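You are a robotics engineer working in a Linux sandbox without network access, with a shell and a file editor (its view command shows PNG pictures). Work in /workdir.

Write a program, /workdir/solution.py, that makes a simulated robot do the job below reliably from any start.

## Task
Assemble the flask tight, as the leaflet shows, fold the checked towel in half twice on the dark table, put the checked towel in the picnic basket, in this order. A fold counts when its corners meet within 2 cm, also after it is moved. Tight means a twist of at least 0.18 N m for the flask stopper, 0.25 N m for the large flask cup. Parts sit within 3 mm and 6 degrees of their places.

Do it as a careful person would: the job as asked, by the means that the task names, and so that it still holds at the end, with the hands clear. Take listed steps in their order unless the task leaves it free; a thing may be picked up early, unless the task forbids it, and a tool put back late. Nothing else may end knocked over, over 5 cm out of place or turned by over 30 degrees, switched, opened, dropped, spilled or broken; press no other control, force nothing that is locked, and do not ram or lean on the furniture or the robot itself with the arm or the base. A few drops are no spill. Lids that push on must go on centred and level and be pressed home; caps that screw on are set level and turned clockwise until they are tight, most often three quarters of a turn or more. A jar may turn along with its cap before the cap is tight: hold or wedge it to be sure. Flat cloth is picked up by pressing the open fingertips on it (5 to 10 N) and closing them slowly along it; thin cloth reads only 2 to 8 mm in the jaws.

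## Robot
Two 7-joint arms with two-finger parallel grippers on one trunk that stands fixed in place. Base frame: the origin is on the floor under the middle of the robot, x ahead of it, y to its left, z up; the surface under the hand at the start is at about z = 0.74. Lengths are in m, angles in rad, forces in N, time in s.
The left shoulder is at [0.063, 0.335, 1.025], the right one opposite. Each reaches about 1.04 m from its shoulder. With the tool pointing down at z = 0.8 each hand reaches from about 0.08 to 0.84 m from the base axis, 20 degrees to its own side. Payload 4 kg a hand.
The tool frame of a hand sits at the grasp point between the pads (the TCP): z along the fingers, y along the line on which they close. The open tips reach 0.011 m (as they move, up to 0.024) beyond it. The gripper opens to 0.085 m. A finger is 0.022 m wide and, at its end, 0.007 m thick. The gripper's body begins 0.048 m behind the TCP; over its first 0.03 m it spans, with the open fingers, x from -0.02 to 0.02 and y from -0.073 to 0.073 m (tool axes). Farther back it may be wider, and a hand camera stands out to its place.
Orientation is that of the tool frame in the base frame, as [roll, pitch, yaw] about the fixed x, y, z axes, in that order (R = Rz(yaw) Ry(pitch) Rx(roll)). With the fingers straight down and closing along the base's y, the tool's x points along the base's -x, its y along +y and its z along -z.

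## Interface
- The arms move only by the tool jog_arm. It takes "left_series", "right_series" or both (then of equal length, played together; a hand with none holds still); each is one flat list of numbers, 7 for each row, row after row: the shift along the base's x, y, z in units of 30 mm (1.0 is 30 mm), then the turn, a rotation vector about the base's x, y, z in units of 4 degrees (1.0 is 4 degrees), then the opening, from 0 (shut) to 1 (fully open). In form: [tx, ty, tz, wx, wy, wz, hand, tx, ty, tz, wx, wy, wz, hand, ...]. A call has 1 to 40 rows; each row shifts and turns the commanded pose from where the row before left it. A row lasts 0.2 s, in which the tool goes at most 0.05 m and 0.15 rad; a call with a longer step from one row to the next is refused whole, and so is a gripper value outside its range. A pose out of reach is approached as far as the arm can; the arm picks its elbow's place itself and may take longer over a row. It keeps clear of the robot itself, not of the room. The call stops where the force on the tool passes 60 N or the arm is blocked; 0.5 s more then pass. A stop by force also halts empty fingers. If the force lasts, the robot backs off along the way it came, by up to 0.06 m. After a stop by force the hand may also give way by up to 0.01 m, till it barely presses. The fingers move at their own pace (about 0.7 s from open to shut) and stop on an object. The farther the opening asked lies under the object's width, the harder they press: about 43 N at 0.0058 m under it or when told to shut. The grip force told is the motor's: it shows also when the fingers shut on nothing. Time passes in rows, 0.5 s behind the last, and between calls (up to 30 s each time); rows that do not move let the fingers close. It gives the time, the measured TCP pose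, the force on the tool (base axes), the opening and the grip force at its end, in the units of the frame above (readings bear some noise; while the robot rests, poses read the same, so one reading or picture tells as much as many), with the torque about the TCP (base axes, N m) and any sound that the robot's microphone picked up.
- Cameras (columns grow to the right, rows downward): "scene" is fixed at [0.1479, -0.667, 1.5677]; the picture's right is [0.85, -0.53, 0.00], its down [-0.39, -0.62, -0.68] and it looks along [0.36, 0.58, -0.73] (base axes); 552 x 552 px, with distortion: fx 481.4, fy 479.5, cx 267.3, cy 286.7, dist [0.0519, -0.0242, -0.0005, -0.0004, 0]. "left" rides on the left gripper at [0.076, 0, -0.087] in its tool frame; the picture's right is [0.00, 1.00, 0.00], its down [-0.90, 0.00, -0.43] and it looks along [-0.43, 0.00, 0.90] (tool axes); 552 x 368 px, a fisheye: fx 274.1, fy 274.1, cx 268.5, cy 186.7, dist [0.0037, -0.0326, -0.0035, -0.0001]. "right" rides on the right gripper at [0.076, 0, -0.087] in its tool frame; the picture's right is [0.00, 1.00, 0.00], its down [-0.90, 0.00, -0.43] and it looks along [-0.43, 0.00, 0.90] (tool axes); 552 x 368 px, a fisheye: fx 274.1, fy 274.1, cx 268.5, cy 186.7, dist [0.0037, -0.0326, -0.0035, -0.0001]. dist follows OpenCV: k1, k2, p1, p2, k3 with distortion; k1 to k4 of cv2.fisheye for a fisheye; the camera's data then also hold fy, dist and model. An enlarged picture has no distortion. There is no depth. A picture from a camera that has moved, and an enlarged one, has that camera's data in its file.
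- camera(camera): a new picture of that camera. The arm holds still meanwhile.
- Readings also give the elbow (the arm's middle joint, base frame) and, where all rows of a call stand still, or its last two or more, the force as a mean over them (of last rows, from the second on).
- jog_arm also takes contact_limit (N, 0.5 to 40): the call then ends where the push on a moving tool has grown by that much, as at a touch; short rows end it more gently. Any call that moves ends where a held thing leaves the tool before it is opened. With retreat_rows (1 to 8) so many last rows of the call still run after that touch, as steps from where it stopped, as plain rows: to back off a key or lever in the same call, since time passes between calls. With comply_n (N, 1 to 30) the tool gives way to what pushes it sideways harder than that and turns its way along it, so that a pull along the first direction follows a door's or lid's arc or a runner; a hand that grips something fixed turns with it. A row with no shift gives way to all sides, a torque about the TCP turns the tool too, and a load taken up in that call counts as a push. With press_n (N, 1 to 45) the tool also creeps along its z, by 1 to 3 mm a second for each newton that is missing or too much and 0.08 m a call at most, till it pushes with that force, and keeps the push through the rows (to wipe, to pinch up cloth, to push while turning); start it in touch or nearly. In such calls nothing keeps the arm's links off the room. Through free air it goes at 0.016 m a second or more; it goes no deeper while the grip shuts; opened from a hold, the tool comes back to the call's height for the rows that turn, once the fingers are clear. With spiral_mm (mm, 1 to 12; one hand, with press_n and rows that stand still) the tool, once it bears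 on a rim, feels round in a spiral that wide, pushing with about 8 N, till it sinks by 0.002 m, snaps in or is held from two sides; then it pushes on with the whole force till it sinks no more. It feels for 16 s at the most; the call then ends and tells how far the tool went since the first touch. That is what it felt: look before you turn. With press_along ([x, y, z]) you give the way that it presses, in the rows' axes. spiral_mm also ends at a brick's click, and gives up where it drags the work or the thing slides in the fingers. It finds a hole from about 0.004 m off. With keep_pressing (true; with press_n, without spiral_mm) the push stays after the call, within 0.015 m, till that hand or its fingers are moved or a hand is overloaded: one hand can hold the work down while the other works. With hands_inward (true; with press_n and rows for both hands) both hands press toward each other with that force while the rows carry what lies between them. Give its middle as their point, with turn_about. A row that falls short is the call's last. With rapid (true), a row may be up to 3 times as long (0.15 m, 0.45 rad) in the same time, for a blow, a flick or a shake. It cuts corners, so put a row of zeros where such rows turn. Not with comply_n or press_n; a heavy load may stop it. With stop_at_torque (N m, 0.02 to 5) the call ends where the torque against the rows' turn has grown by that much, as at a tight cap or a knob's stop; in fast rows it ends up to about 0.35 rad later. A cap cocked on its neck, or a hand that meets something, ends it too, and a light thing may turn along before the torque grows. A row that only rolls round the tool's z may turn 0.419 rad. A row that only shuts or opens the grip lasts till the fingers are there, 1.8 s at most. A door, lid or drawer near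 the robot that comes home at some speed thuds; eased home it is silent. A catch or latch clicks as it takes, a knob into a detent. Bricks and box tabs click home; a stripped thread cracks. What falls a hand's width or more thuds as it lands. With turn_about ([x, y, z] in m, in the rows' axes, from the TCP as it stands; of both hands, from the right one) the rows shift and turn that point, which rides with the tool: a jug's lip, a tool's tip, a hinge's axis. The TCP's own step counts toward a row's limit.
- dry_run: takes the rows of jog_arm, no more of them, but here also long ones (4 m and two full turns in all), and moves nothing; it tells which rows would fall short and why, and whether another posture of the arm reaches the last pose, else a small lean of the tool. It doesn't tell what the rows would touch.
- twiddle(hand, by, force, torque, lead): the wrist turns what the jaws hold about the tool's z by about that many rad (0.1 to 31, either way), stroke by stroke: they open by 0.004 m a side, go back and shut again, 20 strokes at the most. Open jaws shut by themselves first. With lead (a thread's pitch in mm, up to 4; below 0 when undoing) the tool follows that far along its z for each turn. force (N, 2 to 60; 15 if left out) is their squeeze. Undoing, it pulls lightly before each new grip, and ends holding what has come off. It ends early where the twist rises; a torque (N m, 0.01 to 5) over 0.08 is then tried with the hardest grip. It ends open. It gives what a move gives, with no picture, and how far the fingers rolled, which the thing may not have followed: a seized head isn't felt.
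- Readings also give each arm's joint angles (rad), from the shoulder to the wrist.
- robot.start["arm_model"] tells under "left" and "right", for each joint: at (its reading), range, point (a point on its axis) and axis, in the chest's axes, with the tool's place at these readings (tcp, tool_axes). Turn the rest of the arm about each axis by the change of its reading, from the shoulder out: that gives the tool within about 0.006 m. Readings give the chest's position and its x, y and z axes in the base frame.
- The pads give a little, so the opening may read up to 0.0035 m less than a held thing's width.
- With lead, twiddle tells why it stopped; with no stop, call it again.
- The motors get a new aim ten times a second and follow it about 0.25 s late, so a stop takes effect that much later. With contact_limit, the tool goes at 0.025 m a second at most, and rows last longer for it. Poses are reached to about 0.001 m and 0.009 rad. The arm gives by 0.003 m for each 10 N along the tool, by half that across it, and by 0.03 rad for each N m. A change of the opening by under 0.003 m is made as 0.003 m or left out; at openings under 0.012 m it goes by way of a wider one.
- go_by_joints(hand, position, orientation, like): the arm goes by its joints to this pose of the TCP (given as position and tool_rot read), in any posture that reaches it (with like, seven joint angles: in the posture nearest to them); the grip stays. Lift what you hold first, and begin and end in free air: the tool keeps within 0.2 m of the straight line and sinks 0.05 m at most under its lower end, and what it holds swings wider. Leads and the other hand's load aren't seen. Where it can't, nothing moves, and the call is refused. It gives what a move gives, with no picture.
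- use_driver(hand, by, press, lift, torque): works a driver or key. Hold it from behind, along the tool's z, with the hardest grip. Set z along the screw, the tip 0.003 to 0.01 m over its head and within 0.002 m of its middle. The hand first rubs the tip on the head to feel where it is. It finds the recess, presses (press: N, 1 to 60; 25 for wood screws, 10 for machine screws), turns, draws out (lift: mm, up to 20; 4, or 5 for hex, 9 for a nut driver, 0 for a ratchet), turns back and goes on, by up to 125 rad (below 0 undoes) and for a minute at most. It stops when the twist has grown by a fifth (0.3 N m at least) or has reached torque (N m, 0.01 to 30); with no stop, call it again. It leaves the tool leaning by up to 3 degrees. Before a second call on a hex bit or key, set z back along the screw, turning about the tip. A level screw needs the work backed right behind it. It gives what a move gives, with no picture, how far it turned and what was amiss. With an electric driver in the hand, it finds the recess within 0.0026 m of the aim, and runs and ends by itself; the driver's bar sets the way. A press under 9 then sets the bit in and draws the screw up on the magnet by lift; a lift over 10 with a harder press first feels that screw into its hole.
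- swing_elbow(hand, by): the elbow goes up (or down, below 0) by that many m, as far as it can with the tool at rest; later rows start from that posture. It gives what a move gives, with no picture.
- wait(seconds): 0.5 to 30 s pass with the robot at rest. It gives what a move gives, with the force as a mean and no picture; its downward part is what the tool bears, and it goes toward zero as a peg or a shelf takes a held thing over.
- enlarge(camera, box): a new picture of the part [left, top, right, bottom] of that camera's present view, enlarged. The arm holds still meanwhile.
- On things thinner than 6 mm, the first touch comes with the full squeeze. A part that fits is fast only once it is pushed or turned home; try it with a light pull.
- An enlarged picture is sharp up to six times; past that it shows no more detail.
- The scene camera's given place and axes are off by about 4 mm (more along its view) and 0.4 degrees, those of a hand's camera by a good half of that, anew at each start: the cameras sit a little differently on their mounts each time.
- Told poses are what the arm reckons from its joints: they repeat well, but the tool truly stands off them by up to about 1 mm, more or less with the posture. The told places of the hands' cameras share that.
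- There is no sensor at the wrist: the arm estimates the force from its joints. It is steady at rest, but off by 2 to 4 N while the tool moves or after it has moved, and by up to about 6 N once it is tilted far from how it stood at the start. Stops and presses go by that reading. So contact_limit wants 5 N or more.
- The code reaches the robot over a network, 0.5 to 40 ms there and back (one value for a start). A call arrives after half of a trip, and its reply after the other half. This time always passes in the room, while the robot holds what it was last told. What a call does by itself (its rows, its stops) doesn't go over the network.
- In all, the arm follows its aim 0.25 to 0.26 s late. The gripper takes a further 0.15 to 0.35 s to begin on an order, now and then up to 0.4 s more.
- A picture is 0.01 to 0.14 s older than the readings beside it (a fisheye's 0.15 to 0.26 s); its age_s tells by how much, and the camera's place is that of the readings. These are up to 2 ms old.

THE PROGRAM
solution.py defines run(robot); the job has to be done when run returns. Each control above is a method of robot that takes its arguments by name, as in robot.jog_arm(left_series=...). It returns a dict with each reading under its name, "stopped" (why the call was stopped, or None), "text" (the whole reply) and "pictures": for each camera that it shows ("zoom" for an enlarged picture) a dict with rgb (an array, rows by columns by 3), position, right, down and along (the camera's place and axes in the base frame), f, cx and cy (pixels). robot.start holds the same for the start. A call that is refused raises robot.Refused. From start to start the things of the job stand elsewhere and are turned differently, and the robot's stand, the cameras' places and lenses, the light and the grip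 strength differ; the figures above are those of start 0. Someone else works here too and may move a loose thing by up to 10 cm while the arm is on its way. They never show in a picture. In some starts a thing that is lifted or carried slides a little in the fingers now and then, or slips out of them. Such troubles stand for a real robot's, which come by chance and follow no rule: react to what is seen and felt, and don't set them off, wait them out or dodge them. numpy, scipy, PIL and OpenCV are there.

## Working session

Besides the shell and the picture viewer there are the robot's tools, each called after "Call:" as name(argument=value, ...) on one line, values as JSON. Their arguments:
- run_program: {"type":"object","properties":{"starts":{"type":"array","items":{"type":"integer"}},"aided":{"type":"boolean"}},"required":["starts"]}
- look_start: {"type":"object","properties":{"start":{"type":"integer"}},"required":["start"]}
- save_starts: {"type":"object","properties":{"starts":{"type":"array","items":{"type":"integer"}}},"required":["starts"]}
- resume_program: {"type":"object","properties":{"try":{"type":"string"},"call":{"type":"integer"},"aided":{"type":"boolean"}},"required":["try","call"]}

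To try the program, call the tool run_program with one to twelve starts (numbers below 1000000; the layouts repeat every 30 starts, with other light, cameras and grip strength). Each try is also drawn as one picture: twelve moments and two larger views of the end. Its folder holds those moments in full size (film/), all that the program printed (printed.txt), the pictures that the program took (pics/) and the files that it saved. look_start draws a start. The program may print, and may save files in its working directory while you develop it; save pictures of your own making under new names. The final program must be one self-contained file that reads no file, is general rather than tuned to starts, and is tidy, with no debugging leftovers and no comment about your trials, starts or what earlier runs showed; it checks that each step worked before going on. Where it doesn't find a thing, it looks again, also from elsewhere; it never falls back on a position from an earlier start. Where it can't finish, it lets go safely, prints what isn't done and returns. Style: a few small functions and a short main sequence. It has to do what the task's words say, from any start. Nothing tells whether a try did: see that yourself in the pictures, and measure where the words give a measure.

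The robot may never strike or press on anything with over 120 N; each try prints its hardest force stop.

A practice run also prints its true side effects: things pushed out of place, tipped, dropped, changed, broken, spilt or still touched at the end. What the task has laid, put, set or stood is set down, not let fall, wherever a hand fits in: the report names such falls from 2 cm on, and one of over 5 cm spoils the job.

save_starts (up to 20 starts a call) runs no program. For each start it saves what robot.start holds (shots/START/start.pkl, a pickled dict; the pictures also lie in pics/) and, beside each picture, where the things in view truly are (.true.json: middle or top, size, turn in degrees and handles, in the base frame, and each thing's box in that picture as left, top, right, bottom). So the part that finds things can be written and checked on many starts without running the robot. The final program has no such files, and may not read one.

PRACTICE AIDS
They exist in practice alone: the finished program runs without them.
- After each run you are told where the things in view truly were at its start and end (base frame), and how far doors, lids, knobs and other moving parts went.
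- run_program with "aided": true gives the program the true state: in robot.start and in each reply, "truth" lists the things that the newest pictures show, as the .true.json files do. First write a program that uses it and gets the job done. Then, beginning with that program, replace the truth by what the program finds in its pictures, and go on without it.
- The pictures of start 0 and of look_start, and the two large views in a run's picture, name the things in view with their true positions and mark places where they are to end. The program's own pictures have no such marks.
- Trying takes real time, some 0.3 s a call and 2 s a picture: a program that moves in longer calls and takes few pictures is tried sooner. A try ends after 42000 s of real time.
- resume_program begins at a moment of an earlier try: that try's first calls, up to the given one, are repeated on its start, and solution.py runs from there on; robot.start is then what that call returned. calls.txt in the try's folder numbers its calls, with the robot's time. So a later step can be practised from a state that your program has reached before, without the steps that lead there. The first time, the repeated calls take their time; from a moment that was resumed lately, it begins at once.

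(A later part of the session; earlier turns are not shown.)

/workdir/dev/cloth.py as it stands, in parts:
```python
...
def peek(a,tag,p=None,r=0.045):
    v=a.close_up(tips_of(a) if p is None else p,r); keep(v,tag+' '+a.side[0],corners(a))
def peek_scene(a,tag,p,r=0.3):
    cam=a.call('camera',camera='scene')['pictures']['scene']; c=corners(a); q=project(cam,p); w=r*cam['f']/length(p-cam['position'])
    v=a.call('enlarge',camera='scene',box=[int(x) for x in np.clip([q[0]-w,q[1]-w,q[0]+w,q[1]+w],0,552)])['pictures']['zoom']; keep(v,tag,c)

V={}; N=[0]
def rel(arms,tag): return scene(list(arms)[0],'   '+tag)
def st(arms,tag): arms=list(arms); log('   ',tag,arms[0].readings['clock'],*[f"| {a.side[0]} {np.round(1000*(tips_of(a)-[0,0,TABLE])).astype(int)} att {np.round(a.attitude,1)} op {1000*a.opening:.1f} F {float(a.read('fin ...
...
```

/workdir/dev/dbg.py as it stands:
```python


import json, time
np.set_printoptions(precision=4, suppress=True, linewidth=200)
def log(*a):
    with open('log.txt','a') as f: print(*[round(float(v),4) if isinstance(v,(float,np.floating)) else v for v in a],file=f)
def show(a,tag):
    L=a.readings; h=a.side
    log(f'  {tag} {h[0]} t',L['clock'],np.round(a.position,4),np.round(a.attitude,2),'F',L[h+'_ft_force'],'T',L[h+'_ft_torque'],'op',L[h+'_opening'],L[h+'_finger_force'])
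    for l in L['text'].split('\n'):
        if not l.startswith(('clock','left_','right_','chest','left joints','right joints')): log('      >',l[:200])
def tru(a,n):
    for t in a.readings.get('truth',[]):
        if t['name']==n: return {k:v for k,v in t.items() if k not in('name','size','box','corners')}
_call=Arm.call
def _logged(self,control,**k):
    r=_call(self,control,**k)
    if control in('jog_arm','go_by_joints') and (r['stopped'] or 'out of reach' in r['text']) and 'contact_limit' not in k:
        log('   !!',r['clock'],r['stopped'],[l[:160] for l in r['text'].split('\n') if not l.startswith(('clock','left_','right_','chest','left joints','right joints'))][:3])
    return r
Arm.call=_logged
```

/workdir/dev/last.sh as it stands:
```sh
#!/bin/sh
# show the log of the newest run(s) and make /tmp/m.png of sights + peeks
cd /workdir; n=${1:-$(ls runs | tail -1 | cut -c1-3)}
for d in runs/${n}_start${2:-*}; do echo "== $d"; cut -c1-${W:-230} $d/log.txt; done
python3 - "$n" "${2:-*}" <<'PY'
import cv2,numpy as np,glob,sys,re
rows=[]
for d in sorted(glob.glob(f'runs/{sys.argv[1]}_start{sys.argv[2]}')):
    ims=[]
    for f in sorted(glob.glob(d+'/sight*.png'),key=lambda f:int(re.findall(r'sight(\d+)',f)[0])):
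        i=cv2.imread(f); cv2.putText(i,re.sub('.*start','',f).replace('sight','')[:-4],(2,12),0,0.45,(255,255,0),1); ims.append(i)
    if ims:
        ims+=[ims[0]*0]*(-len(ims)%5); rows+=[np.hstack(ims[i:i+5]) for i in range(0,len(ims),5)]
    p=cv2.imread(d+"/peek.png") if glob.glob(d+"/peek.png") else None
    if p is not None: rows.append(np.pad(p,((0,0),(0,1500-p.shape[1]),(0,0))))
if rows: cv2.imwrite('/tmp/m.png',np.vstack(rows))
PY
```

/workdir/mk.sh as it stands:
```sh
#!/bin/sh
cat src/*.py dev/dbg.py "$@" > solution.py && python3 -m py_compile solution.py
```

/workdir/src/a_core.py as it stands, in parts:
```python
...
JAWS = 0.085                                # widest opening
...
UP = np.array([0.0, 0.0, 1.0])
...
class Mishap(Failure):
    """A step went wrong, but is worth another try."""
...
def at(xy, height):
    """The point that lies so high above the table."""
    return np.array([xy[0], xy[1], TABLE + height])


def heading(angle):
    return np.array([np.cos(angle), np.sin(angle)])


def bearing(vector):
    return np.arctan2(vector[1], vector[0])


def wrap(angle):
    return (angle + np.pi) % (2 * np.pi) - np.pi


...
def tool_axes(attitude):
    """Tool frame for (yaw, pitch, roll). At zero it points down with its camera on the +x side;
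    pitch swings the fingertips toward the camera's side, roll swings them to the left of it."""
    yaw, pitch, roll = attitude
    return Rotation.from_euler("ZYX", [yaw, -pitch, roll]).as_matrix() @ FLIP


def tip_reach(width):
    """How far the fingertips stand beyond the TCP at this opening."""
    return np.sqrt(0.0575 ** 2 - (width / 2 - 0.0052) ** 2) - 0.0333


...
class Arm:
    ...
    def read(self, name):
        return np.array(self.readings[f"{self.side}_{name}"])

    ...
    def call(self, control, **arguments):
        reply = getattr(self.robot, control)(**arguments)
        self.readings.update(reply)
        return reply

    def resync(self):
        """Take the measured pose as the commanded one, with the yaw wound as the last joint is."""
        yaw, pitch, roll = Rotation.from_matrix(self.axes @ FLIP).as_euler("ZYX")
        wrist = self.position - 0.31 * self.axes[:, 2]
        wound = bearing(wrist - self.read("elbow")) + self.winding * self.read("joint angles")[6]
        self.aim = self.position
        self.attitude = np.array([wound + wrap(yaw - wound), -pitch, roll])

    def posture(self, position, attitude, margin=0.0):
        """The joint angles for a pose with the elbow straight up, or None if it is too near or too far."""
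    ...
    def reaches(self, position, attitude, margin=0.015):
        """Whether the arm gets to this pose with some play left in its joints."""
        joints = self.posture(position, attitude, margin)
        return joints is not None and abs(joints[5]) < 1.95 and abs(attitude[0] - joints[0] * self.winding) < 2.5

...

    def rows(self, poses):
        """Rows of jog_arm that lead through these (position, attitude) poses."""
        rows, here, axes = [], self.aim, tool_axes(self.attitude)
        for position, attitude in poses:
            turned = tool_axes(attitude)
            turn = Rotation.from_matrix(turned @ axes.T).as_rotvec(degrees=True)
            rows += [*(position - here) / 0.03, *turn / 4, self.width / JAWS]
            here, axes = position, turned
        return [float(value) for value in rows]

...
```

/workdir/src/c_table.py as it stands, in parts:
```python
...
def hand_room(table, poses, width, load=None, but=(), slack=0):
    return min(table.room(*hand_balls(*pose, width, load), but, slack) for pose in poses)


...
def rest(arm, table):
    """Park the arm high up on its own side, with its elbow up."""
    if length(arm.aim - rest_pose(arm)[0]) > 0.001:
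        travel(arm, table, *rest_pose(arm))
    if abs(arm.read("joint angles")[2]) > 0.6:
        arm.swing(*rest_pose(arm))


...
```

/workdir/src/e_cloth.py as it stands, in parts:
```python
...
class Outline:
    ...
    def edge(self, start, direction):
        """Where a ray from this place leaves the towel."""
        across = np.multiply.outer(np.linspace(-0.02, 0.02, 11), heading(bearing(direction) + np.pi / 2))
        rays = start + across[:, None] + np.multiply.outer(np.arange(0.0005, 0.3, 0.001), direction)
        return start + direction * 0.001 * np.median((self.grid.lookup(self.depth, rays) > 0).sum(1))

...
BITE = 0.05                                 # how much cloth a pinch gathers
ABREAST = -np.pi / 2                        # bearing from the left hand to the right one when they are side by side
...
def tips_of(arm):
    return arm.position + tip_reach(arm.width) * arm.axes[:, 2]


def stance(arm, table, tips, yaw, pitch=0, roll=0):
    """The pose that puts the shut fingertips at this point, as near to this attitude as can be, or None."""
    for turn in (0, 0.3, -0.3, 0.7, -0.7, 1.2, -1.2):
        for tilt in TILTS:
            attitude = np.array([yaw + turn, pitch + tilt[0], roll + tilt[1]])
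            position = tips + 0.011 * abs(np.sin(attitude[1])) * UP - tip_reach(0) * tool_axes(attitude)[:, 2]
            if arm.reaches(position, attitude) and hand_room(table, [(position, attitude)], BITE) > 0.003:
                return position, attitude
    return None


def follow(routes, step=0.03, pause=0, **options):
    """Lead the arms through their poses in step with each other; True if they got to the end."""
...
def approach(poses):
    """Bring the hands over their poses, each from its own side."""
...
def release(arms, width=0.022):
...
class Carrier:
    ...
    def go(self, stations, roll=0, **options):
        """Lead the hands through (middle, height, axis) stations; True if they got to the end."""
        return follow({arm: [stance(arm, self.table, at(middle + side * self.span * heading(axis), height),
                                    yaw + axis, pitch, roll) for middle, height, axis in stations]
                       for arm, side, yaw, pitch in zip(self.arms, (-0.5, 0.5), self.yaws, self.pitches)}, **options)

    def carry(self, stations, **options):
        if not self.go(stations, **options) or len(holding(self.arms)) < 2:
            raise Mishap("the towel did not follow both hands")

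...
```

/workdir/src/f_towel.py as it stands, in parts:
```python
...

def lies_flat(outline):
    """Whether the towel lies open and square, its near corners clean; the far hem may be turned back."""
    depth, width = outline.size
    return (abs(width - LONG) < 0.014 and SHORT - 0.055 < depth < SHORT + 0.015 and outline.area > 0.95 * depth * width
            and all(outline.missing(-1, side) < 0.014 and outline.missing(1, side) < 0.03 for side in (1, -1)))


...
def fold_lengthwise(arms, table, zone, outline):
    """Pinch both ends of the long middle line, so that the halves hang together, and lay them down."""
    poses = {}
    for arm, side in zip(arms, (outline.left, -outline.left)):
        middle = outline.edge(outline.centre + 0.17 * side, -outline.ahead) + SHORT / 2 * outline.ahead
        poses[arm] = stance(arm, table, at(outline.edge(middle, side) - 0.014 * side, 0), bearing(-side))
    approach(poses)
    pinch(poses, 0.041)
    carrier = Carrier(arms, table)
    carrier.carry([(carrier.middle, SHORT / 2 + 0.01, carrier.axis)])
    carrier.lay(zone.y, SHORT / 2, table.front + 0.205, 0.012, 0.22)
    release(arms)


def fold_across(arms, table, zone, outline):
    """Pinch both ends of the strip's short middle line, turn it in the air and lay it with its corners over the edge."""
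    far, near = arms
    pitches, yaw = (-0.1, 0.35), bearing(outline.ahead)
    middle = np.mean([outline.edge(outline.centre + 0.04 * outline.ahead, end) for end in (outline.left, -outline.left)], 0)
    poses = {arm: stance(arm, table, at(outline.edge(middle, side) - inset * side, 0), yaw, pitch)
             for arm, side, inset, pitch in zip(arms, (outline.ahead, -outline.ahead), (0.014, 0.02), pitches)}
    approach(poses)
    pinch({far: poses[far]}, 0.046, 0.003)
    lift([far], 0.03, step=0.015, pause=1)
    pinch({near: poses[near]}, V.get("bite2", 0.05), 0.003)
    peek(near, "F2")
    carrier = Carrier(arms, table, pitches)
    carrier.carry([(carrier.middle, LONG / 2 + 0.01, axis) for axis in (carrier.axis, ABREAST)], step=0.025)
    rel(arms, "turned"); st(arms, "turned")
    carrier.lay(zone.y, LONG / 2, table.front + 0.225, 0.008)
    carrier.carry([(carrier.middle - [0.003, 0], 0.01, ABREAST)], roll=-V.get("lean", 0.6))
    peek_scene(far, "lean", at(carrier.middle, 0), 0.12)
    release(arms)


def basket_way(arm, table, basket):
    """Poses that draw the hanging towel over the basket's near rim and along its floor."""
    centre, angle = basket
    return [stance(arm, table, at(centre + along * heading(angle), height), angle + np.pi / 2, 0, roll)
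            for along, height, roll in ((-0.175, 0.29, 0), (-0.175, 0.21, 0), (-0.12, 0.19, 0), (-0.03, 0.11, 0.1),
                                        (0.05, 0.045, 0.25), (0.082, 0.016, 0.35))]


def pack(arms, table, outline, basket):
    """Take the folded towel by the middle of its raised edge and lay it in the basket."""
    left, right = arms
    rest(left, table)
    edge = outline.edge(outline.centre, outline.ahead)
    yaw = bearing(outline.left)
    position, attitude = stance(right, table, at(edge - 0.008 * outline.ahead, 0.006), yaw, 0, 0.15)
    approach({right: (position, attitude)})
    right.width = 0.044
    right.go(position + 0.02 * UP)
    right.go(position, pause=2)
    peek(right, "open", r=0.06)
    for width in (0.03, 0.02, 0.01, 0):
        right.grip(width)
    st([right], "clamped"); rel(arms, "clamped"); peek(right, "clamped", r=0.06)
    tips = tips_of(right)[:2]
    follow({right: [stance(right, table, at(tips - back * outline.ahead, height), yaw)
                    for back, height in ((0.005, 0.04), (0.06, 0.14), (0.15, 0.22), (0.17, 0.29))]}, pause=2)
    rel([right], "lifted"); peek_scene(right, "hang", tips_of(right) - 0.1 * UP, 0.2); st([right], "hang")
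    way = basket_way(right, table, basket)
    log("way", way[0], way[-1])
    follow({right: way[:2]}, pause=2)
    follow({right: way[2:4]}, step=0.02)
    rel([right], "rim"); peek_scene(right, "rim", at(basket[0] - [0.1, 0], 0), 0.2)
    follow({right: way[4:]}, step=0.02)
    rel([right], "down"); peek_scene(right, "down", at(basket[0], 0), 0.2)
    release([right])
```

Call:
resume_program(try="034_start2", call=160, aided=true)

```text
start 2: the program ran to its end; ended at 368 s after 43 calls; force stops 0; side effects: none; picture: runs/042_start2/film.png
truly, at the start (base frame, m): tea flask middle [0.514, 0.281, 0.821], turned 170.0 degrees; cork sleeve middle [0.651, 0.192, 0.77], turned -117.0 degrees; grip band middle [0.392, 0.292, 0.749], turned -10.0 degrees; shoulder ring middle [0.513, 0.378, 0.745], turned 99.0 degrees; leaf infuser middle [0.707, 0.432, 0.765], turned 135.0 degrees; stopper seal middle [0.559, 0.093, 0.746], turned -3.0 degrees; small flask cup middle [0.542, 0.171, 0.764], turned -117.0 degrees; flask stopper middle [0.611, 0.275, 0.751], turned -125.0 degrees; large flask cup middle [0.635, 0.383, 0.771], turned -4.0 degrees; checked towel middle [0.547, -0.132, 0.762], its own corners [[0.534, -0.098, 0.741], [0.655, -0.196, 0.772], [0.568, -0.145, 0.798], [0.458, -0.041, 0.741]], 23% lying open; dark table top [0.58, 0.41, 0.74], turned -90.0 degrees; picnic basket top [0.512, -0.433, 0.745], turned -93.0 degrees; flask leaflet middle [0.757, -0.14, 0.883], turned -89.0 degrees
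truly, at the end (base frame, m): tea flask middle [0.74, 0.37, 0.821], turned -130.0 degrees; cork sleeve middle [0.74, 0.15, 0.77], turned -49.0 degrees; grip band middle [0.759, 0.219, 0.749], turned -113.0 degrees; shoulder ring middle [0.75, 0.49, 0.745], turned 176.0 degrees; leaf infuser middle [0.707, 0.432, 0.765], turned 135.0 degrees; stopper seal middle [0.6, 0.489, 0.746], turned 108.0 degrees; small flask cup middle [0.641, 0.419, 0.764], turned -66.0 degrees; flask stopper middle [0.67, 0.49, 0.752], turned -14.0 degrees; large flask cup middle [0.759, 0.29, 0.771], turned 82.0 degrees; checked towel middle [0.469, -0.027, 0.745], its own corners [[0.385, -0.122, 0.742], [0.396, -0.118, 0.741], [0.37, -0.105, 0.741], [0.387, -0.121, 0.741]], 25% lying open; dark table top [0.58, 0.41, 0.74], turned -90.0 degrees; picnic basket top [0.512, -0.433, 0.745], turned -93.0 degrees; flask leaflet middle [0.757, -0.14, 0.883], turned -89.0 degrees; picnic basket middle [0.512, -0.433, 0.767], turned -93.0 degrees
```

```bash
cd /workdir && dev/last.sh
```

```text
== runs/042_start2
SIGHT 0 size [159. 436.] area 0.496 miss [18, 9, 13, 2] t 313.0 real 12 [[406,212,1],[402,-215,15],[407,-225,1],[404,210,1]] open 0.5 
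RESULT t 313.0 real 13 [[406,212,1],[402,-215,15],[407,-225,1],[404,210,1]] open 0.5 
   max gap xy 437 xyz 437 pairs [3, 18, 427, 435]
    hover 317.4 | l [541   0  12] att [ 0.  -0.1 -0. ] op 46.5 F 0 Fz -0.3
    closed 326.1 | l [544  -1   3] att [ 0.  -0.1 -0. ] op 4.8 F 6 Fz 9.4
    lifted 46 328.3 | l [541   0  16] att [ 0.  -0.1 -0. ] op 4.5 F 6 Fz -2.2
    hover 331.1 | r [420  -2  16] att [ 0.   0.3 -0. ] op 50.4 F 0 Fz 0.9
    closed 341.4 | r [422   0   6] att [0.  0.4 0. ] op 6.0 F 4 Fz 8.6
    lifted 50 344.1 | r [421  -3  21] att [0.  0.4 0. ] op 3.9 F 28 Fz -0.8
   turned t 348.9 real 195 [[468,-102,43],[494,-107,53],[481,-86,23],[468,-106,44]] open 0.06 
    turned 348.9 | l [480  60 221] att [ 1.6 -0.1 -0. ] op 4.5 F 5 Fz 0.3 | r [480 -65 224] att [ 1.6  0.3 -0. ] op 3.9 F 28 Fz -0.2
   laid t 354.0 real 221 [[386,-119,2],[393,-115,1],[371,-102,3],[387,-118,1]] open 0.23 
   !! 365.6 None ['left hand out of reach, approached as far as the arm can: row 11 (row 11: joint 3, 5 at its end (1 is at the shoulder); short by 0.005 m and 0.035 rad)']
   !! 366.5 None ['left hand out of reach, approached as far as the arm can: row 1 (row 1: joint 3, 5 at its end (1 is at the shoulder); short by 0.011 m and 0.07 rad)']
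SIGHT 1 size [229. 164.] area 0.256 miss [20, 18, 9, 10] t 366.5 real 273 [[385,-122,2],[396,-118,1],[370,-105,1],[387,-121,1]] open 0.25 
RESULT t 366.5 real 274 [[385,-122,2],[396,-118,1],[370,-105,1],[387,-121,1]] open 0.25 
   max gap xy 29 xyz 29 pairs [2, 29, 12, 23]
   !! 368.0 None ['left hand out of reach, approached as far as the arm can: row 2 (row 2: joint 3, 5 at its end (1 is at the shoulder); short by 0.011 m and 0.0 rad)']
FAILED the left arm was stopped on its way
```

View /tmp/m.png

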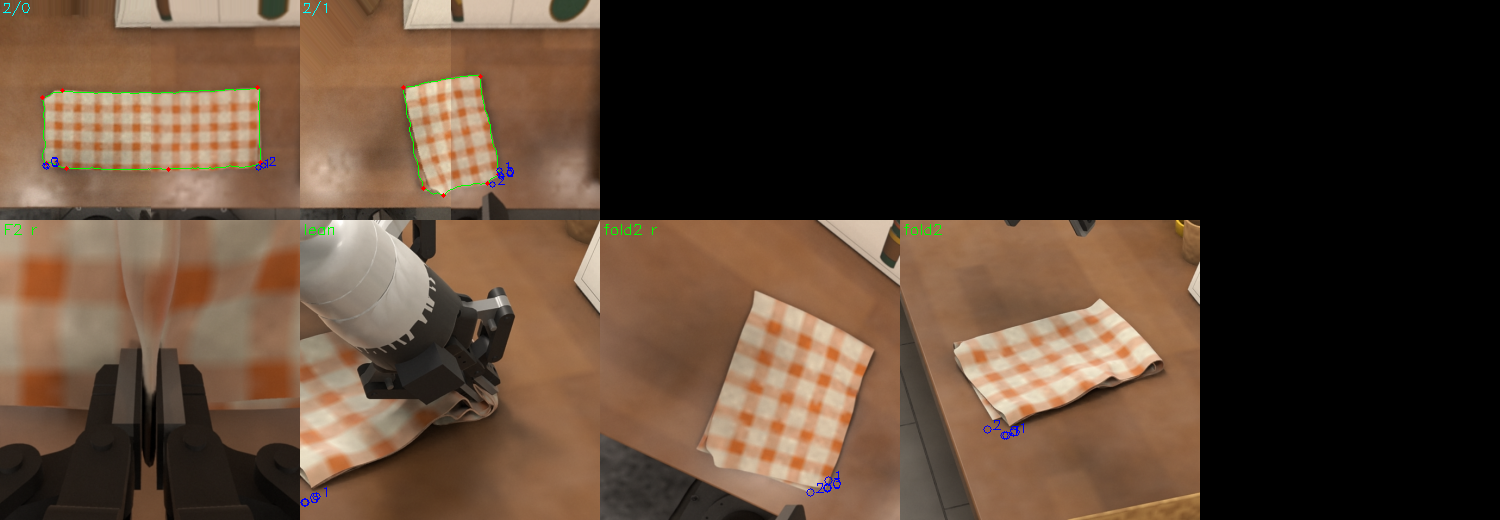

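```bash
cd /workdir; python3 - <<'E'
p='src/f_towel.py'; s=open(p).read()
s=s.replace('''    carrier.carry([(carrier.middle - [0.003, 0], 0.01, ABREAST)], roll=-V.get("lean", 0.6))
    peek_scene(far, "lean", at(carrier.middle, 0), 0.12)
''','')
i=s.index('    position, attitude = stance(right, table, at(edge - 0.008'); j=s.index('    st([right], "clamped")')
s=s[:i]+'''    bite = V.get("bite3", 0.05)
    position, attitude = stance(right, table, at(edge - (bite / 2 - 0.006) * outline.ahead, 0), yaw, 0, 0.12)
    approach({right: (position, attitude)})
    right.width = bite
    right.go(position + 0.03 * UP)
    right.go(position + 0.012 * UP, pause=2)
    peek(right, "open", r=0.06)
    widths = np.array([bite] * 6 + [*np.arange(bite - 0.004, 0.002, -0.004), 0, 0, 0])
    shifts = np.diff(np.maximum(widths, 0.008), prepend=bite) / 2
    rows = [float(value) for width, shift in zip(widths, shifts) for value in (*shift * outline.ahead / 0.03, 0, 0, 0, 0, width / JAWS)]
    right.call("jog_arm", right_series=rows, press_n=6, press_along=[0, 0, -1])
    right.width = 0
    right.resync()
'''+s[j:]
open(p,'w').write(s)
p='src/e_cloth.py'; s=open(p).read()
s=s.replace('''            if arm.reaches(position, attitude) and hand_room(table, [(position, attitude)], BITE) > 0.003:''','''            if (arm.reaches(position, attitude) and arm.posture(position, attitude)[5] > 0.2
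                    and hand_room(table, [(position, attitude)], BITE) > 0.003):''')
open(p,'w').write(s)
E
cat dev/x12.py; ./mk.sh dev/layouts.py dev/cloth.py dev/x12.py
```

```text
def run(robot):
    arms,s,table,zone=resumed(robot); L,R=arms; b=LAYOUTS[s]['basket']
    try:
        o=see_towel(arms,table,zone); gaps(L)
        pack(arms,table,o,(np.array(b[:2]),np.radians(b[2]+90))); rest(R,table); gaps(L); peek_scene(L,'end',at(b[:2],0),0.2)
    except Failure as f: log('FAILED',f)
```

Call:
resume_program(try="038_start2", call=192, aided=true)

```text
start 2: the program ran to its end; ended at 414 s after 40 calls; force stops 0; side effects: none; picture: runs/043_start2/film.png
truly, at the start (base frame, m): tea flask middle [0.514, 0.281, 0.821], turned 170.0 degrees; cork sleeve middle [0.651, 0.192, 0.77], turned -117.0 degrees; grip band middle [0.392, 0.292, 0.749], turned -10.0 degrees; shoulder ring middle [0.513, 0.378, 0.745], turned 99.0 degrees; leaf infuser middle [0.707, 0.432, 0.765], turned 135.0 degrees; stopper seal middle [0.559, 0.093, 0.746], turned -3.0 degrees; small flask cup middle [0.542, 0.171, 0.764], turned -117.0 degrees; flask stopper middle [0.611, 0.275, 0.751], turned -125.0 degrees; large flask cup middle [0.635, 0.383, 0.771], turned -4.0 degrees; checked towel middle [0.547, -0.132, 0.762], its own corners [[0.534, -0.098, 0.741], [0.655, -0.196, 0.772], [0.568, -0.145, 0.798], [0.458, -0.041, 0.741]], 23% lying open; dark table top [0.58, 0.41, 0.74], turned -90.0 degrees; picnic basket top [0.512, -0.433, 0.745], turned -93.0 degrees; flask leaflet middle [0.757, -0.14, 0.883], turned -89.0 degrees
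truly, at the end (base frame, m): tea flask middle [0.74, 0.37, 0.821], turned -130.0 degrees; cork sleeve middle [0.74, 0.15, 0.77], turned -49.0 degrees; grip band middle [0.759, 0.219, 0.749], turned -113.0 degrees; shoulder ring middle [0.75, 0.49, 0.745], turned 176.0 degrees; leaf infuser middle [0.707, 0.432, 0.765], turned 135.0 degrees; stopper seal middle [0.6, 0.489, 0.746], turned 108.0 degrees; small flask cup middle [0.641, 0.419, 0.764], turned -66.0 degrees; flask stopper middle [0.67, 0.49, 0.752], turned -14.0 degrees; large flask cup middle [0.759, 0.29, 0.771], turned 82.0 degrees; checked towel middle [0.501, -0.439, 0.749], its own corners [[0.406, -0.509, 0.746], [0.385, -0.499, 0.746], [0.385, -0.501, 0.748], [0.385, -0.49, 0.753]], 27% lying open; dark table top [0.58, 0.41, 0.74], turned -90.0 degrees; picnic basket top [0.519, -0.433, 0.745], turned -93.0 degrees; picnic basket middle [0.519, -0.433, 0.767], turned -93.0 degrees; yellow vented lid middle [0.415, 0.59, 0.75], turned -90.0 degrees; airlock bell middle [0.51, 0.6, 0.755], turned -90.0 degrees; red airlock middle [0.63, 0.543, 0.778], turned -90.0 degrees
```

```bash
cd /workdir && dev/last.sh
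```

```text
== runs/043_start2
SIGHT 0 size [226. 162.] area 0.253 miss [7, 12, 12, 6] t 366.9 real 14 [[416,-108,3],[431,-114,1],[412,-104,1],[415,-106,2]] open 0.26 
RESULT t 366.9 real 15 [[416,-108,3],[431,-114,1],[412,-104,1],[415,-106,2]] open 0.26 
   max gap xy 21 xyz 21 pairs [2, 21, 16, 4]
    clamped 389.3 | r [583   1   8] att [1.7 0.  0. ] op 3.3 F 28 Fz 6.8
   clamped t 389.3 real 54 [[412,-109,3],[427,-115,1],[408,-105,1],[411,-107,3]] open 0.24 
   lifted t 393.0 real 72 [[430,-93,98],[457,-74,76],[442,-89,73],[429,-81,73]] open 0.06 
    hang 393.0 | r [412 -26 284] att [ 1.7 -0.  -0. ] op 2.7 F 27 Fz 0.4
way (array([ 0.3372, -0.4238,  1.054 ]), array([ 1.5184, -0.    , -0.    ])) (array([ 0.6021, -0.4377,  0.7785]), array([ 1.5184, -0.    ,  0.35  ]))
   rim t 400.1 real 108 [[327,-500,10],[364,-482,1],[350,-494,1],[336,-483,1]] open 0.21 
   down t 402.4 real 125 [[400,-509,6],[378,-500,6],[378,-501,8],[379,-490,13]] open 0.26 
RESULT t 413.6 real 143 [[406,-509,6],[385,-499,6],[385,-501,8],[385,-490,13]] open 0.27 
   max gap xy 28 xyz 29 pairs [29, 3, 23, 12]
```

View /tmp/m.png

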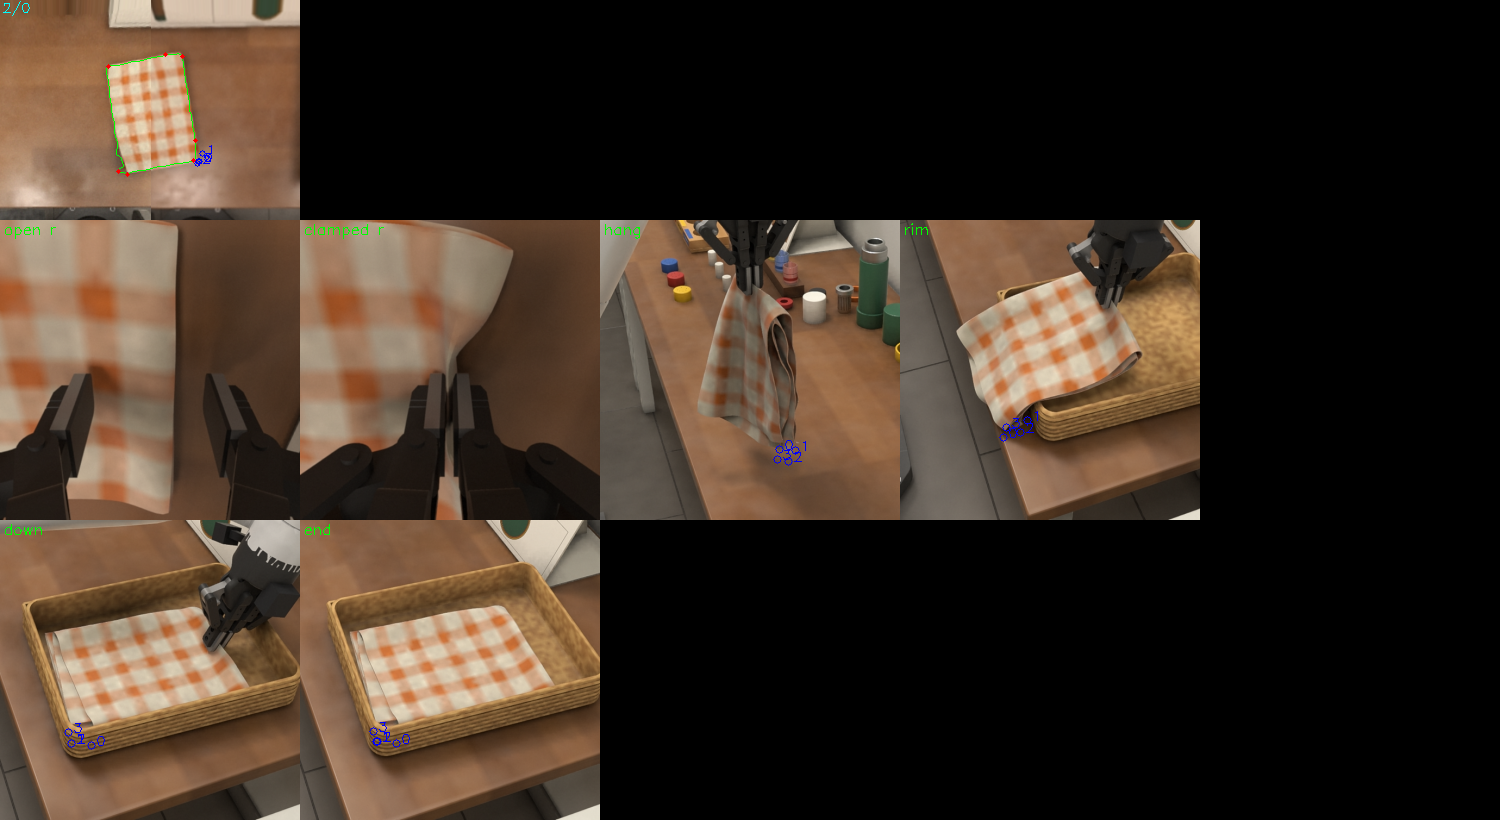

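```bash
cd /workdir; python3 - <<'E'
p='src/f_towel.py'; s=open(p).read()
i=s.index('def basket_way')
s=s[:i]+'''def scoop(arm, table, edge, outward, depth, yaw):
    """Pin the layers with one finger, so deep inside their edge, and push the edge up against it with the other."""
    bite, lean = depth + 0.012, 0.12 * np.sign(outward @ heading(yaw - np.pi / 2))
    position, attitude = stance(arm, table, at(edge + (bite / 2 - depth) * outward, 0), yaw, 0, lean)
    approach({arm: (position, attitude)})
    arm.width = bite
    arm.go(position + 0.03 * UP)
    arm.go(position + 0.012 * UP, pause=2)
    peek(arm, "open", r=0.06)
    widths = np.array([bite] * 6 + [*np.arange(bite - 0.004, 0.002, -0.004), 0, 0, 0])
    shifts = np.diff(np.maximum(widths, 0.008), prepend=bite) / 2
    rows = [float(value) for width, shift in zip(widths, shifts) for value in (*shift * outward / 0.03, 0, 0, 0, 0, width / JAWS)]
    arm.call("jog_arm", **{f"{arm.side}_series": rows}, press_n=6, press_along=[0, 0, -1])
    arm.width = 0
    arm.resync()
    st([arm], "clamped"); rel([arm], "clamped"); peek(arm, "clamped", r=0.06)


def basket_way(arm, table, basket):
    """Poses that draw the hanging towel over the basket's near rim and along its floor."""
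    centre, angle = basket
    return [stance(arm, table, at(centre + along * heading(angle), height), angle - np.pi / 2, 0, -roll)
            for along, height, roll in ((-0.175, 0.27, 0), (-0.175, 0.2, 0), (-0.12, 0.18, 0), (-0.03, 0.11, 0.1),
                                        (0.04, 0.05, 0.3), (0.07, 0.02, 0.45))]


def pack(arms, table, outline, basket):
    """Take the folded towel by the middle of its open end and lay it in the basket."""
    left, right = arms
    rest(left, table)
    yaw = bearing(outline.left)
    scoop(right, table, outline.edge(outline.centre, -outline.ahead), -outline.ahead, V.get("depth", 0.042), yaw)
    tips = tips_of(right)[:2]
    follow({right: [stance(right, table, at(tips + back * outline.ahead, height), yaw)
                    for back, height in ((0.005, 0.04), (0.06, 0.14), (0.13, 0.21), (0.13, 0.27))]}, pause=2)
    rel([right], "lifted"); peek_scene(right, "hang", tips_of(right) - 0.1 * UP, 0.2); st([right], "hang")
    way = basket_way(right, table, basket)
    log("way", way[0], way[-1])
    follow({right: way[:2]}, pause=2)
    follow({right: way[2:4]}, step=0.02)
    rel([right], "rim"); peek_scene(right, "rim", at(basket[0] - [0.1, 0], 0), 0.2)
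    follow({right: way[4:]}, step=0.02)
    rel([right], "down"); peek_scene(right, "down", at(basket[0], 0), 0.2)
    release([right], 0.035)
'''
open(p,'w').write(s)
E
./mk.sh dev/layouts.py dev/cloth.py dev/x12.py
```

```text
(no output)
```

Call:
resume_program(try="038_start2", call=192, aided=true)

```text
start 2: the program ran to its end; ended at 411 s after 39 calls; force stops 0; side effects: none; picture: runs/044_start2/film.png
truly, at the start (base frame, m): tea flask middle [0.514, 0.281, 0.821], turned 170.0 degrees; cork sleeve middle [0.651, 0.192, 0.77], turned -117.0 degrees; grip band middle [0.392, 0.292, 0.749], turned -10.0 degrees; shoulder ring middle [0.513, 0.378, 0.745], turned 99.0 degrees; leaf infuser middle [0.707, 0.432, 0.765], turned 135.0 degrees; stopper seal middle [0.559, 0.093, 0.746], turned -3.0 degrees; small flask cup middle [0.542, 0.171, 0.764], turned -117.0 degrees; flask stopper middle [0.611, 0.275, 0.751], turned -125.0 degrees; large flask cup middle [0.635, 0.383, 0.771], turned -4.0 degrees; checked towel middle [0.547, -0.132, 0.762], its own corners [[0.534, -0.098, 0.741], [0.655, -0.196, 0.772], [0.568, -0.145, 0.798], [0.458, -0.041, 0.741]], 23% lying open; dark table top [0.58, 0.41, 0.74], turned -90.0 degrees; picnic basket top [0.512, -0.433, 0.745], turned -93.0 degrees; flask leaflet middle [0.757, -0.14, 0.883], turned -89.0 degrees
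truly, at the end (base frame, m): tea flask middle [0.74, 0.37, 0.821], turned -130.0 degrees; cork sleeve middle [0.74, 0.15, 0.77], turned -49.0 degrees; grip band middle [0.759, 0.219, 0.749], turned -113.0 degrees; shoulder ring middle [0.75, 0.49, 0.745], turned 176.0 degrees; leaf infuser middle [0.707, 0.432, 0.765], turned 135.0 degrees; stopper seal middle [0.6, 0.489, 0.746], turned 108.0 degrees; small flask cup middle [0.641, 0.419, 0.764], turned -66.0 degrees; flask stopper middle [0.67, 0.49, 0.752], turned -14.0 degrees; large flask cup middle [0.759, 0.29, 0.771], turned 82.0 degrees; checked towel middle [0.497, -0.432, 0.756], its own corners [[0.621, -0.367, 0.748], [0.415, -0.464, 0.767], [0.621, -0.368, 0.746], [0.62, -0.366, 0.747]], 26% lying open; dark table top [0.58, 0.41, 0.74], turned -90.0 degrees; picnic basket top [0.521, -0.433, 0.745], turned -93.0 degrees; picnic basket middle [0.521, -0.433, 0.767], turned -93.0 degrees; yellow vented lid middle [0.415, 0.59, 0.75], turned -90.0 degrees; airlock bell middle [0.51, 0.6, 0.755], turned -90.0 degrees; red airlock middle [0.63, 0.543, 0.778], turned -90.0 degrees
```

```bash
cd /workdir && dev/last.sh
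```

```text
== runs/044_start2
SIGHT 0 size [226. 162.] area 0.253 miss [7, 13, 12, 6] t 366.9 real 14 [[416,-108,3],[431,-114,1],[412,-104,1],[415,-106,2]] open 0.26 
RESULT t 366.9 real 15 [[416,-108,3],[431,-114,1],[412,-104,1],[415,-106,2]] open 0.26 
   max gap xy 21 xyz 21 pairs [2, 21, 16, 4]
    clamped 388.4 | r [441 -19   3] att [ 1.7 -0.  -0.1] op 8.1 F 24 Fz 4.8
   clamped t 388.4 real 47 [[422,-92,11],[434,-98,1],[418,-87,10],[421,-90,11]] open 0.24 
   lifted t 391.9 real 71 [[555,-75,281],[573,63,75],[539,-62,270],[554,-74,280]] open 0.08 
    hang 391.9 | r [570  -1 267] att [ 1.7 -0.  -0. ] op 7.5 F 24 Fz -0.6
way (array([ 0.3372, -0.4238,  1.034 ]), array([-1.6232, -0.    , -0.    ])) (array([ 0.5923, -0.4372,  0.7816]), array([-1.6232, -0.    , -0.45  ]))
   rim t 400.6 real 125 [[515,-375,96],[331,-464,20],[519,-377,83],[517,-373,88]] open 0.21 
   down t 403.0 real 145 [[611,-371,8],[407,-465,29],[611,-372,6],[610,-370,7]] open 0.25 
RESULT t 411.2 real 164 [[621,-367,8],[415,-464,27],[621,-368,6],[620,-366,7]] open 0.26 
   max gap xy 228 xyz 228 pairs [2, 228, 228, 2]
```

View /tmp/m.png

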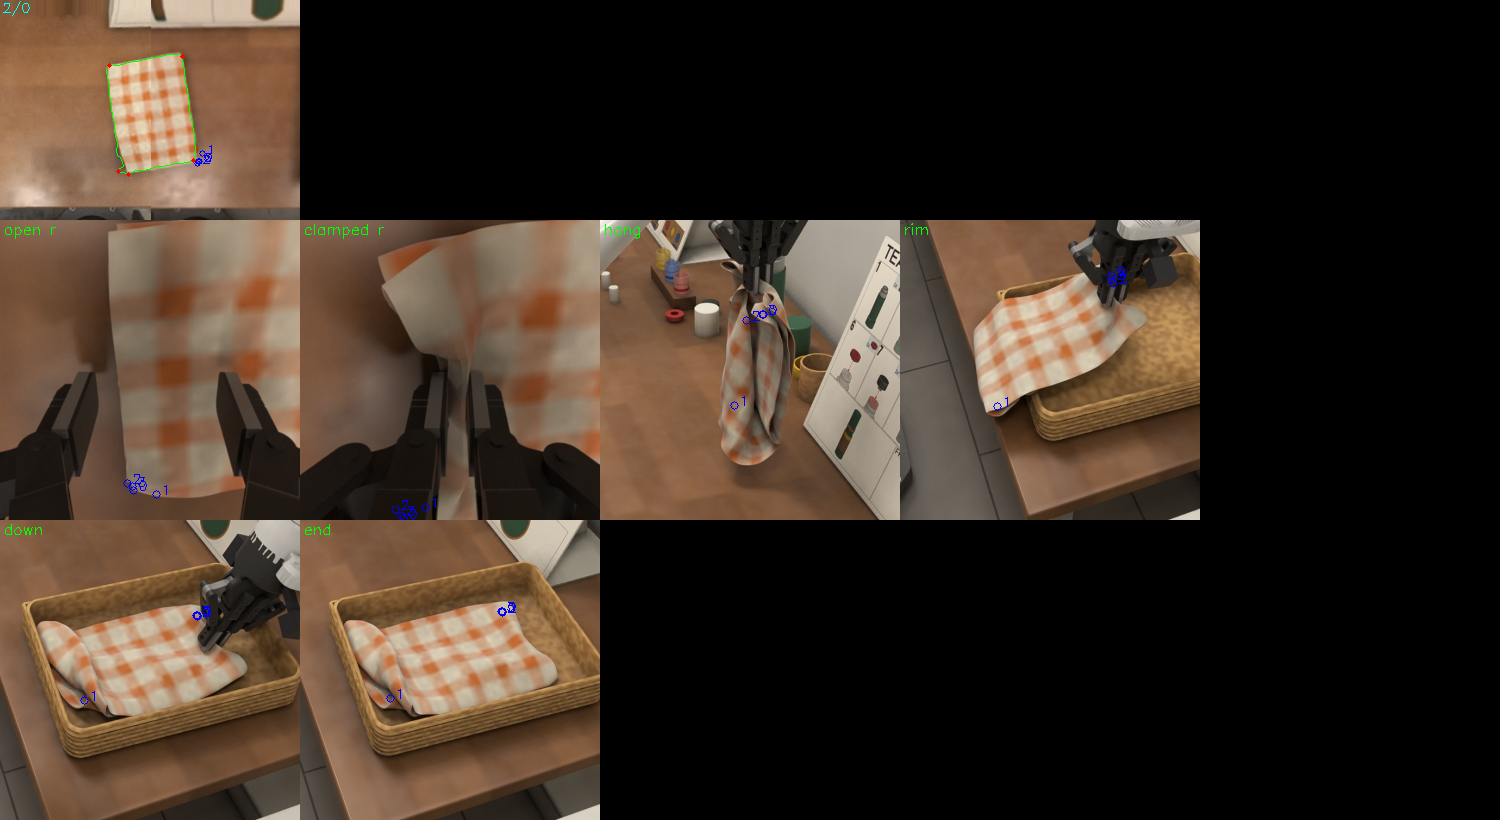

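```bash
cd /workdir; cp src/f_towel.py dev/old_f_centre2.py; python3 - <<'E'
p='src/a_core.py'; s=open(p).read()
s=s.replace('''    def rows(self, poses):
        """Rows of jog_arm that lead through these (position, attitude) poses."""
        rows, here, axes = [], self.aim, tool_axes(self.attitude)
        for position, attitude in poses:''','''    def rows(self, poses, widths=None):
        """Rows of jog_arm that lead through these (position, attitude) poses."""
        rows, here, axes = [], self.aim, tool_axes(self.attitude)
        for (position, attitude), width in zip(poses, widths or [self.width] * len(poses)):''')
s=s.replace("*turn / 4, self.width / JAWS]\n            here","*turn / 4, width / JAWS]\n            here")
open(p,'w').write(s)
p='src/f_towel.py'; s=open(p).read()
i=s.index('def fold_across')
s=s[:i]+'''def scoop(arm, table, edge, outward, layers):
    """Take a stack by its hems: one finger stays just over it, the other slides along the table and pushes them up."""
    yaw = wrap(2 * bearing(outward) + np.pi) / 2
    side, height = np.sign(outward @ heading(yaw - np.pi / 2)), 0.0011 * layers + 0.0006
    widths = [DEPTH + 0.012] * 6 + [*np.arange(DEPTH + 0.008, 0.002, -0.004), 0, 0, 0]
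    poses = []
    for width in np.maximum(widths, 0.002 * layers):
        attitude = np.array([yaw, 0, side * np.arcsin(height / (width + 0.007))])
        inner_tip = tool_axes(attitude) @ [0, -side * width / 2, tip_reach(width)]
        poses.append((at(edge - DEPTH * outward, height + 0.005) - inner_tip, attitude))
    if not all(arm.reaches(*pose, 0.003) for pose in poses):
        raise Mishap("the towel is out of reach")
    approach({arm: poses[0]})
    arm.width = widths[0]
    arm.go(poses[0][0] + 0.02 * UP)
    arm.go(poses[0][0], pause=2)
    peek(arm, "open", r=0.06)
    arm.call("jog_arm", **{f"{arm.side}_series": arm.rows(poses, widths)}, press_n=6, press_along=[0, 0, -1])
    arm.width = 0
    arm.resync()
    st([arm], "clamped"); rel([arm], "clamped"); peek(arm, "clamped", r=0.06)
    return yaw, side


def fold_across(arms, table, zone, outline):
    """Take the strip's left end by its middle and lay it on the right end."""
    start, end = (outline.edge(outline.centre, side) for side in (outline.left, -outline.left))
    arm, other = arms if outline.centre[1] > 0.04 else arms[::-1]
    rest(other, table)
    yaw, _ = scoop(arm, table, start, outline.left, 2)
    start, end = start - DEPTH * outline.left, end + DEPTH * outline.left
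    way = [stance(arm, table, at(start + share * (end - start), height), yaw, 0, roll) for share, height, roll in
           ((0.015, 0.04, 0), (0.23, 0.12, 0), (0.5, 0.16, 0), (0.75, 0.115, 0.2), (0.91, 0.05, 0.4), (1, 0.014, 0.5))]
    follow({arm: way[:4]}, step=0.025)
    rel([arm], "over"); peek_scene(arm, "over", at(outline.centre, 0.05), 0.2); st([arm], "over")
    follow({arm: way[4:]}, step=0.02)
    rel([arm], "down"); peek_scene(arm, "down", at(end, 0), 0.15)
    release([arm], 0.035)


def basket_way(arm, table, basket):
    """Poses that draw the hanging towel over the basket's near rim and along its floor."""
    centre, angle = basket
    return [stance(arm, table, at(centre + along * heading(angle), height), angle + np.pi / 2, 0, roll)
            for along, height, roll in ((-0.175, 0.27, 0), (-0.175, 0.2, 0), (-0.12, 0.18, 0), (-0.03, 0.11, 0.1),
                                        (0.04, 0.05, 0.3), (0.068, 0.02, 0.4))]


def pack(arms, table, outline, basket):
    """Take the folded towel by the middle of its open end and lay it in the basket."""
    left, right = arms
    rest(left, table)
    yaw, _ = scoop(right, table, outline.edge(outline.centre, -outline.left), -outline.left, 4)
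    tips = tips_of(right)[:2]
    follow({right: [stance(right, table, at(tips + back * outline.left, height), yaw)
                    for back, height in ((0.005, 0.04), (0.06, 0.14), (0.13, 0.21), (0.13, 0.27))]}, pause=2)
    rel([right], "lifted"); peek_scene(right, "hang", tips_of(right) - 0.1 * UP, 0.2); st([right], "hang")
    way = basket_way(right, table, basket)
    follow({right: way[:2]}, pause=2)
    follow({right: way[2:]}, step=0.02)
    rel([right], "down"); peek_scene(right, "down", at(basket[0], 0), 0.2)
    release([right], 0.03)
'''
s=s.replace("0.012, 0.22)","0.012)")
s=s.replace("def lies_flat","DEPTH = 0.042                               # how far inside its hems a stack is scooped\n\n\ndef lies_flat")
open(p,'w').write(s)
E
python3 - <<'E'
import sys; sys.path.insert(0,'/workdir')
src=open('/workdir/src/a_core.py').read(); exec(src)
for yaw in (0,1.57):
  print(np.round(tool_axes([yaw,0,0]),2)[:,1], heading(yaw-np.pi/2))
E
./mk.sh dev/layouts.py dev/cloth.py dev/x11.py
```

```text
[ 0. -1.  0.] [ 6.123234e-17 -1.000000e+00]
[ 1. -0.  0.] [ 9.99999683e-01 -7.96326711e-04]
```

Call:
resume_program(try="034_start2", call=160, aided=true)

```text
start 2: the program ran to its end; ended at 388 s after 65 calls; force stops 0; side effects: none; picture: runs/045_start2/film.png
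truly, at the start (base frame, m): tea flask middle [0.514, 0.281, 0.821], turned 170.0 degrees; cork sleeve middle [0.651, 0.192, 0.77], turned -117.0 degrees; grip band middle [0.392, 0.292, 0.749], turned -10.0 degrees; shoulder ring middle [0.513, 0.378, 0.745], turned 99.0 degrees; leaf infuser middle [0.707, 0.432, 0.765], turned 135.0 degrees; stopper seal middle [0.559, 0.093, 0.746], turned -3.0 degrees; small flask cup middle [0.542, 0.171, 0.764], turned -117.0 degrees; flask stopper middle [0.611, 0.275, 0.751], turned -125.0 degrees; large flask cup middle [0.635, 0.383, 0.771], turned -4.0 degrees; checked towel middle [0.547, -0.132, 0.762], its own corners [[0.534, -0.098, 0.741], [0.655, -0.196, 0.772], [0.568, -0.145, 0.798], [0.458, -0.041, 0.741]], 23% lying open; dark table top [0.58, 0.41, 0.74], turned -90.0 degrees; picnic basket top [0.512, -0.433, 0.745], turned -93.0 degrees; flask leaflet middle [0.757, -0.14, 0.883], turned -89.0 degrees
truly, at the end (base frame, m): tea flask middle [0.74, 0.37, 0.821], turned -130.0 degrees; cork sleeve middle [0.74, 0.15, 0.77], turned -49.0 degrees; grip band middle [0.759, 0.219, 0.749], turned -113.0 degrees; shoulder ring middle [0.75, 0.49, 0.745], turned 176.0 degrees; leaf infuser middle [0.707, 0.432, 0.765], turned 135.0 degrees; stopper seal middle [0.6, 0.489, 0.746], turned 108.0 degrees; small flask cup middle [0.641, 0.419, 0.764], turned -66.0 degrees; flask stopper middle [0.67, 0.49, 0.752], turned -14.0 degrees; large flask cup middle [0.759, 0.29, 0.771], turned 82.0 degrees; checked towel middle [0.505, -0.441, 0.75], its own corners [[0.612, -0.508, 0.766], [0.606, -0.521, 0.756], [0.611, -0.51, 0.746], [0.556, -0.437, 0.766]], 26% lying open; dark table top [0.58, 0.41, 0.74],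 turned -90.0 degrees; picnic basket top [0.513, -0.433, 0.745], turned -93.0 degrees; picnic basket middle [0.513, -0.433, 0.767], turned -93.0 degrees; yellow vented lid middle [0.415, 0.59, 0.75], turned -90.0 degrees; airlock bell middle [0.51, 0.6, 0.755], turned -90.0 degrees; red airlock middle [0.63, 0.543, 0.778], turned -90.0 degrees
```

```bash
cd /workdir && dev/last.sh
```

```text
== runs/045_start2
SIGHT 0 size [159. 438.] area 0.495 miss [17, 10, 14, 3] t 313.0 real 13 [[406,212,1],[402,-215,15],[407,-225,1],[404,210,1]] open 0.5 
RESULT t 313.0 real 14 [[406,212,1],[402,-215,15],[407,-225,1],[404,210,1]] open 0.5 
   max gap xy 437 xyz 437 pairs [3, 18, 427, 435]
    clamped 333.2 | r [476 178   2] att [ 0.  -0.  -0.2] op 3.3 F 27 Fz 5.8
   clamped t 333.2 real 48 [[427,211,20],[400,-210,15],[405,-220,1],[432,197,23]] open 0.48 
   over t 337.3 real 71 [[420,-80,138],[400,-210,15],[405,-220,1],[434,-95,135]] open 0.26 
    over 337.3 | r [480 -91 109] att [ 0.  -0.   0.2] op 2.7 F 28 Fz 0.8
   down t 339.4 real 85 [[417,-192,40],[400,-210,15],[405,-220,1],[434,-188,34]] open 0.26 
SIGHT 1 size [159. 221.] area 0.248 miss [4, 12, 7, 5] t 349.2 real 102 [[416,-222,21],[400,-217,13],[405,-226,1],[425,-215,15]] open 0.25 
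RESULT t 349.2 real 103 [[416,-222,21],[400,-217,13],[405,-226,1],[425,-215,15]] open 0.25 
   max gap xy 25 xyz 27 pairs [13, 16, 19, 27]
    clamped 362.1 | r [ 483 -187    3] att [ 0.  -0.   0.3] op 7.5 F 26 Fz 5.8
   clamped t 362.1 real 138 [[419,-211,36],[412,-212,27],[419,-222,1],[427,-206,30]] open 0.24 
   lifted t 365.9 real 164 [[415,-42,303],[414,-96,281],[435,-101,265],[474,-14,271]] open 0.07 
    hang 365.9 | r [478 -56 267] att [ 0. -0. -0.] op 7.2 F 25 Fz -0.4
   down t 374.2 real 212 [[608,-503,37],[608,-511,14],[609,-501,6],[553,-435,23]] open 0.25 
RESULT t 388.3 real 232 [[612,-508,26],[606,-521,16],[611,-510,6],[556,-437,26]] open 0.26 
   max gap xy 98 xyz 98 pairs [90, 16, 17, 94]
```

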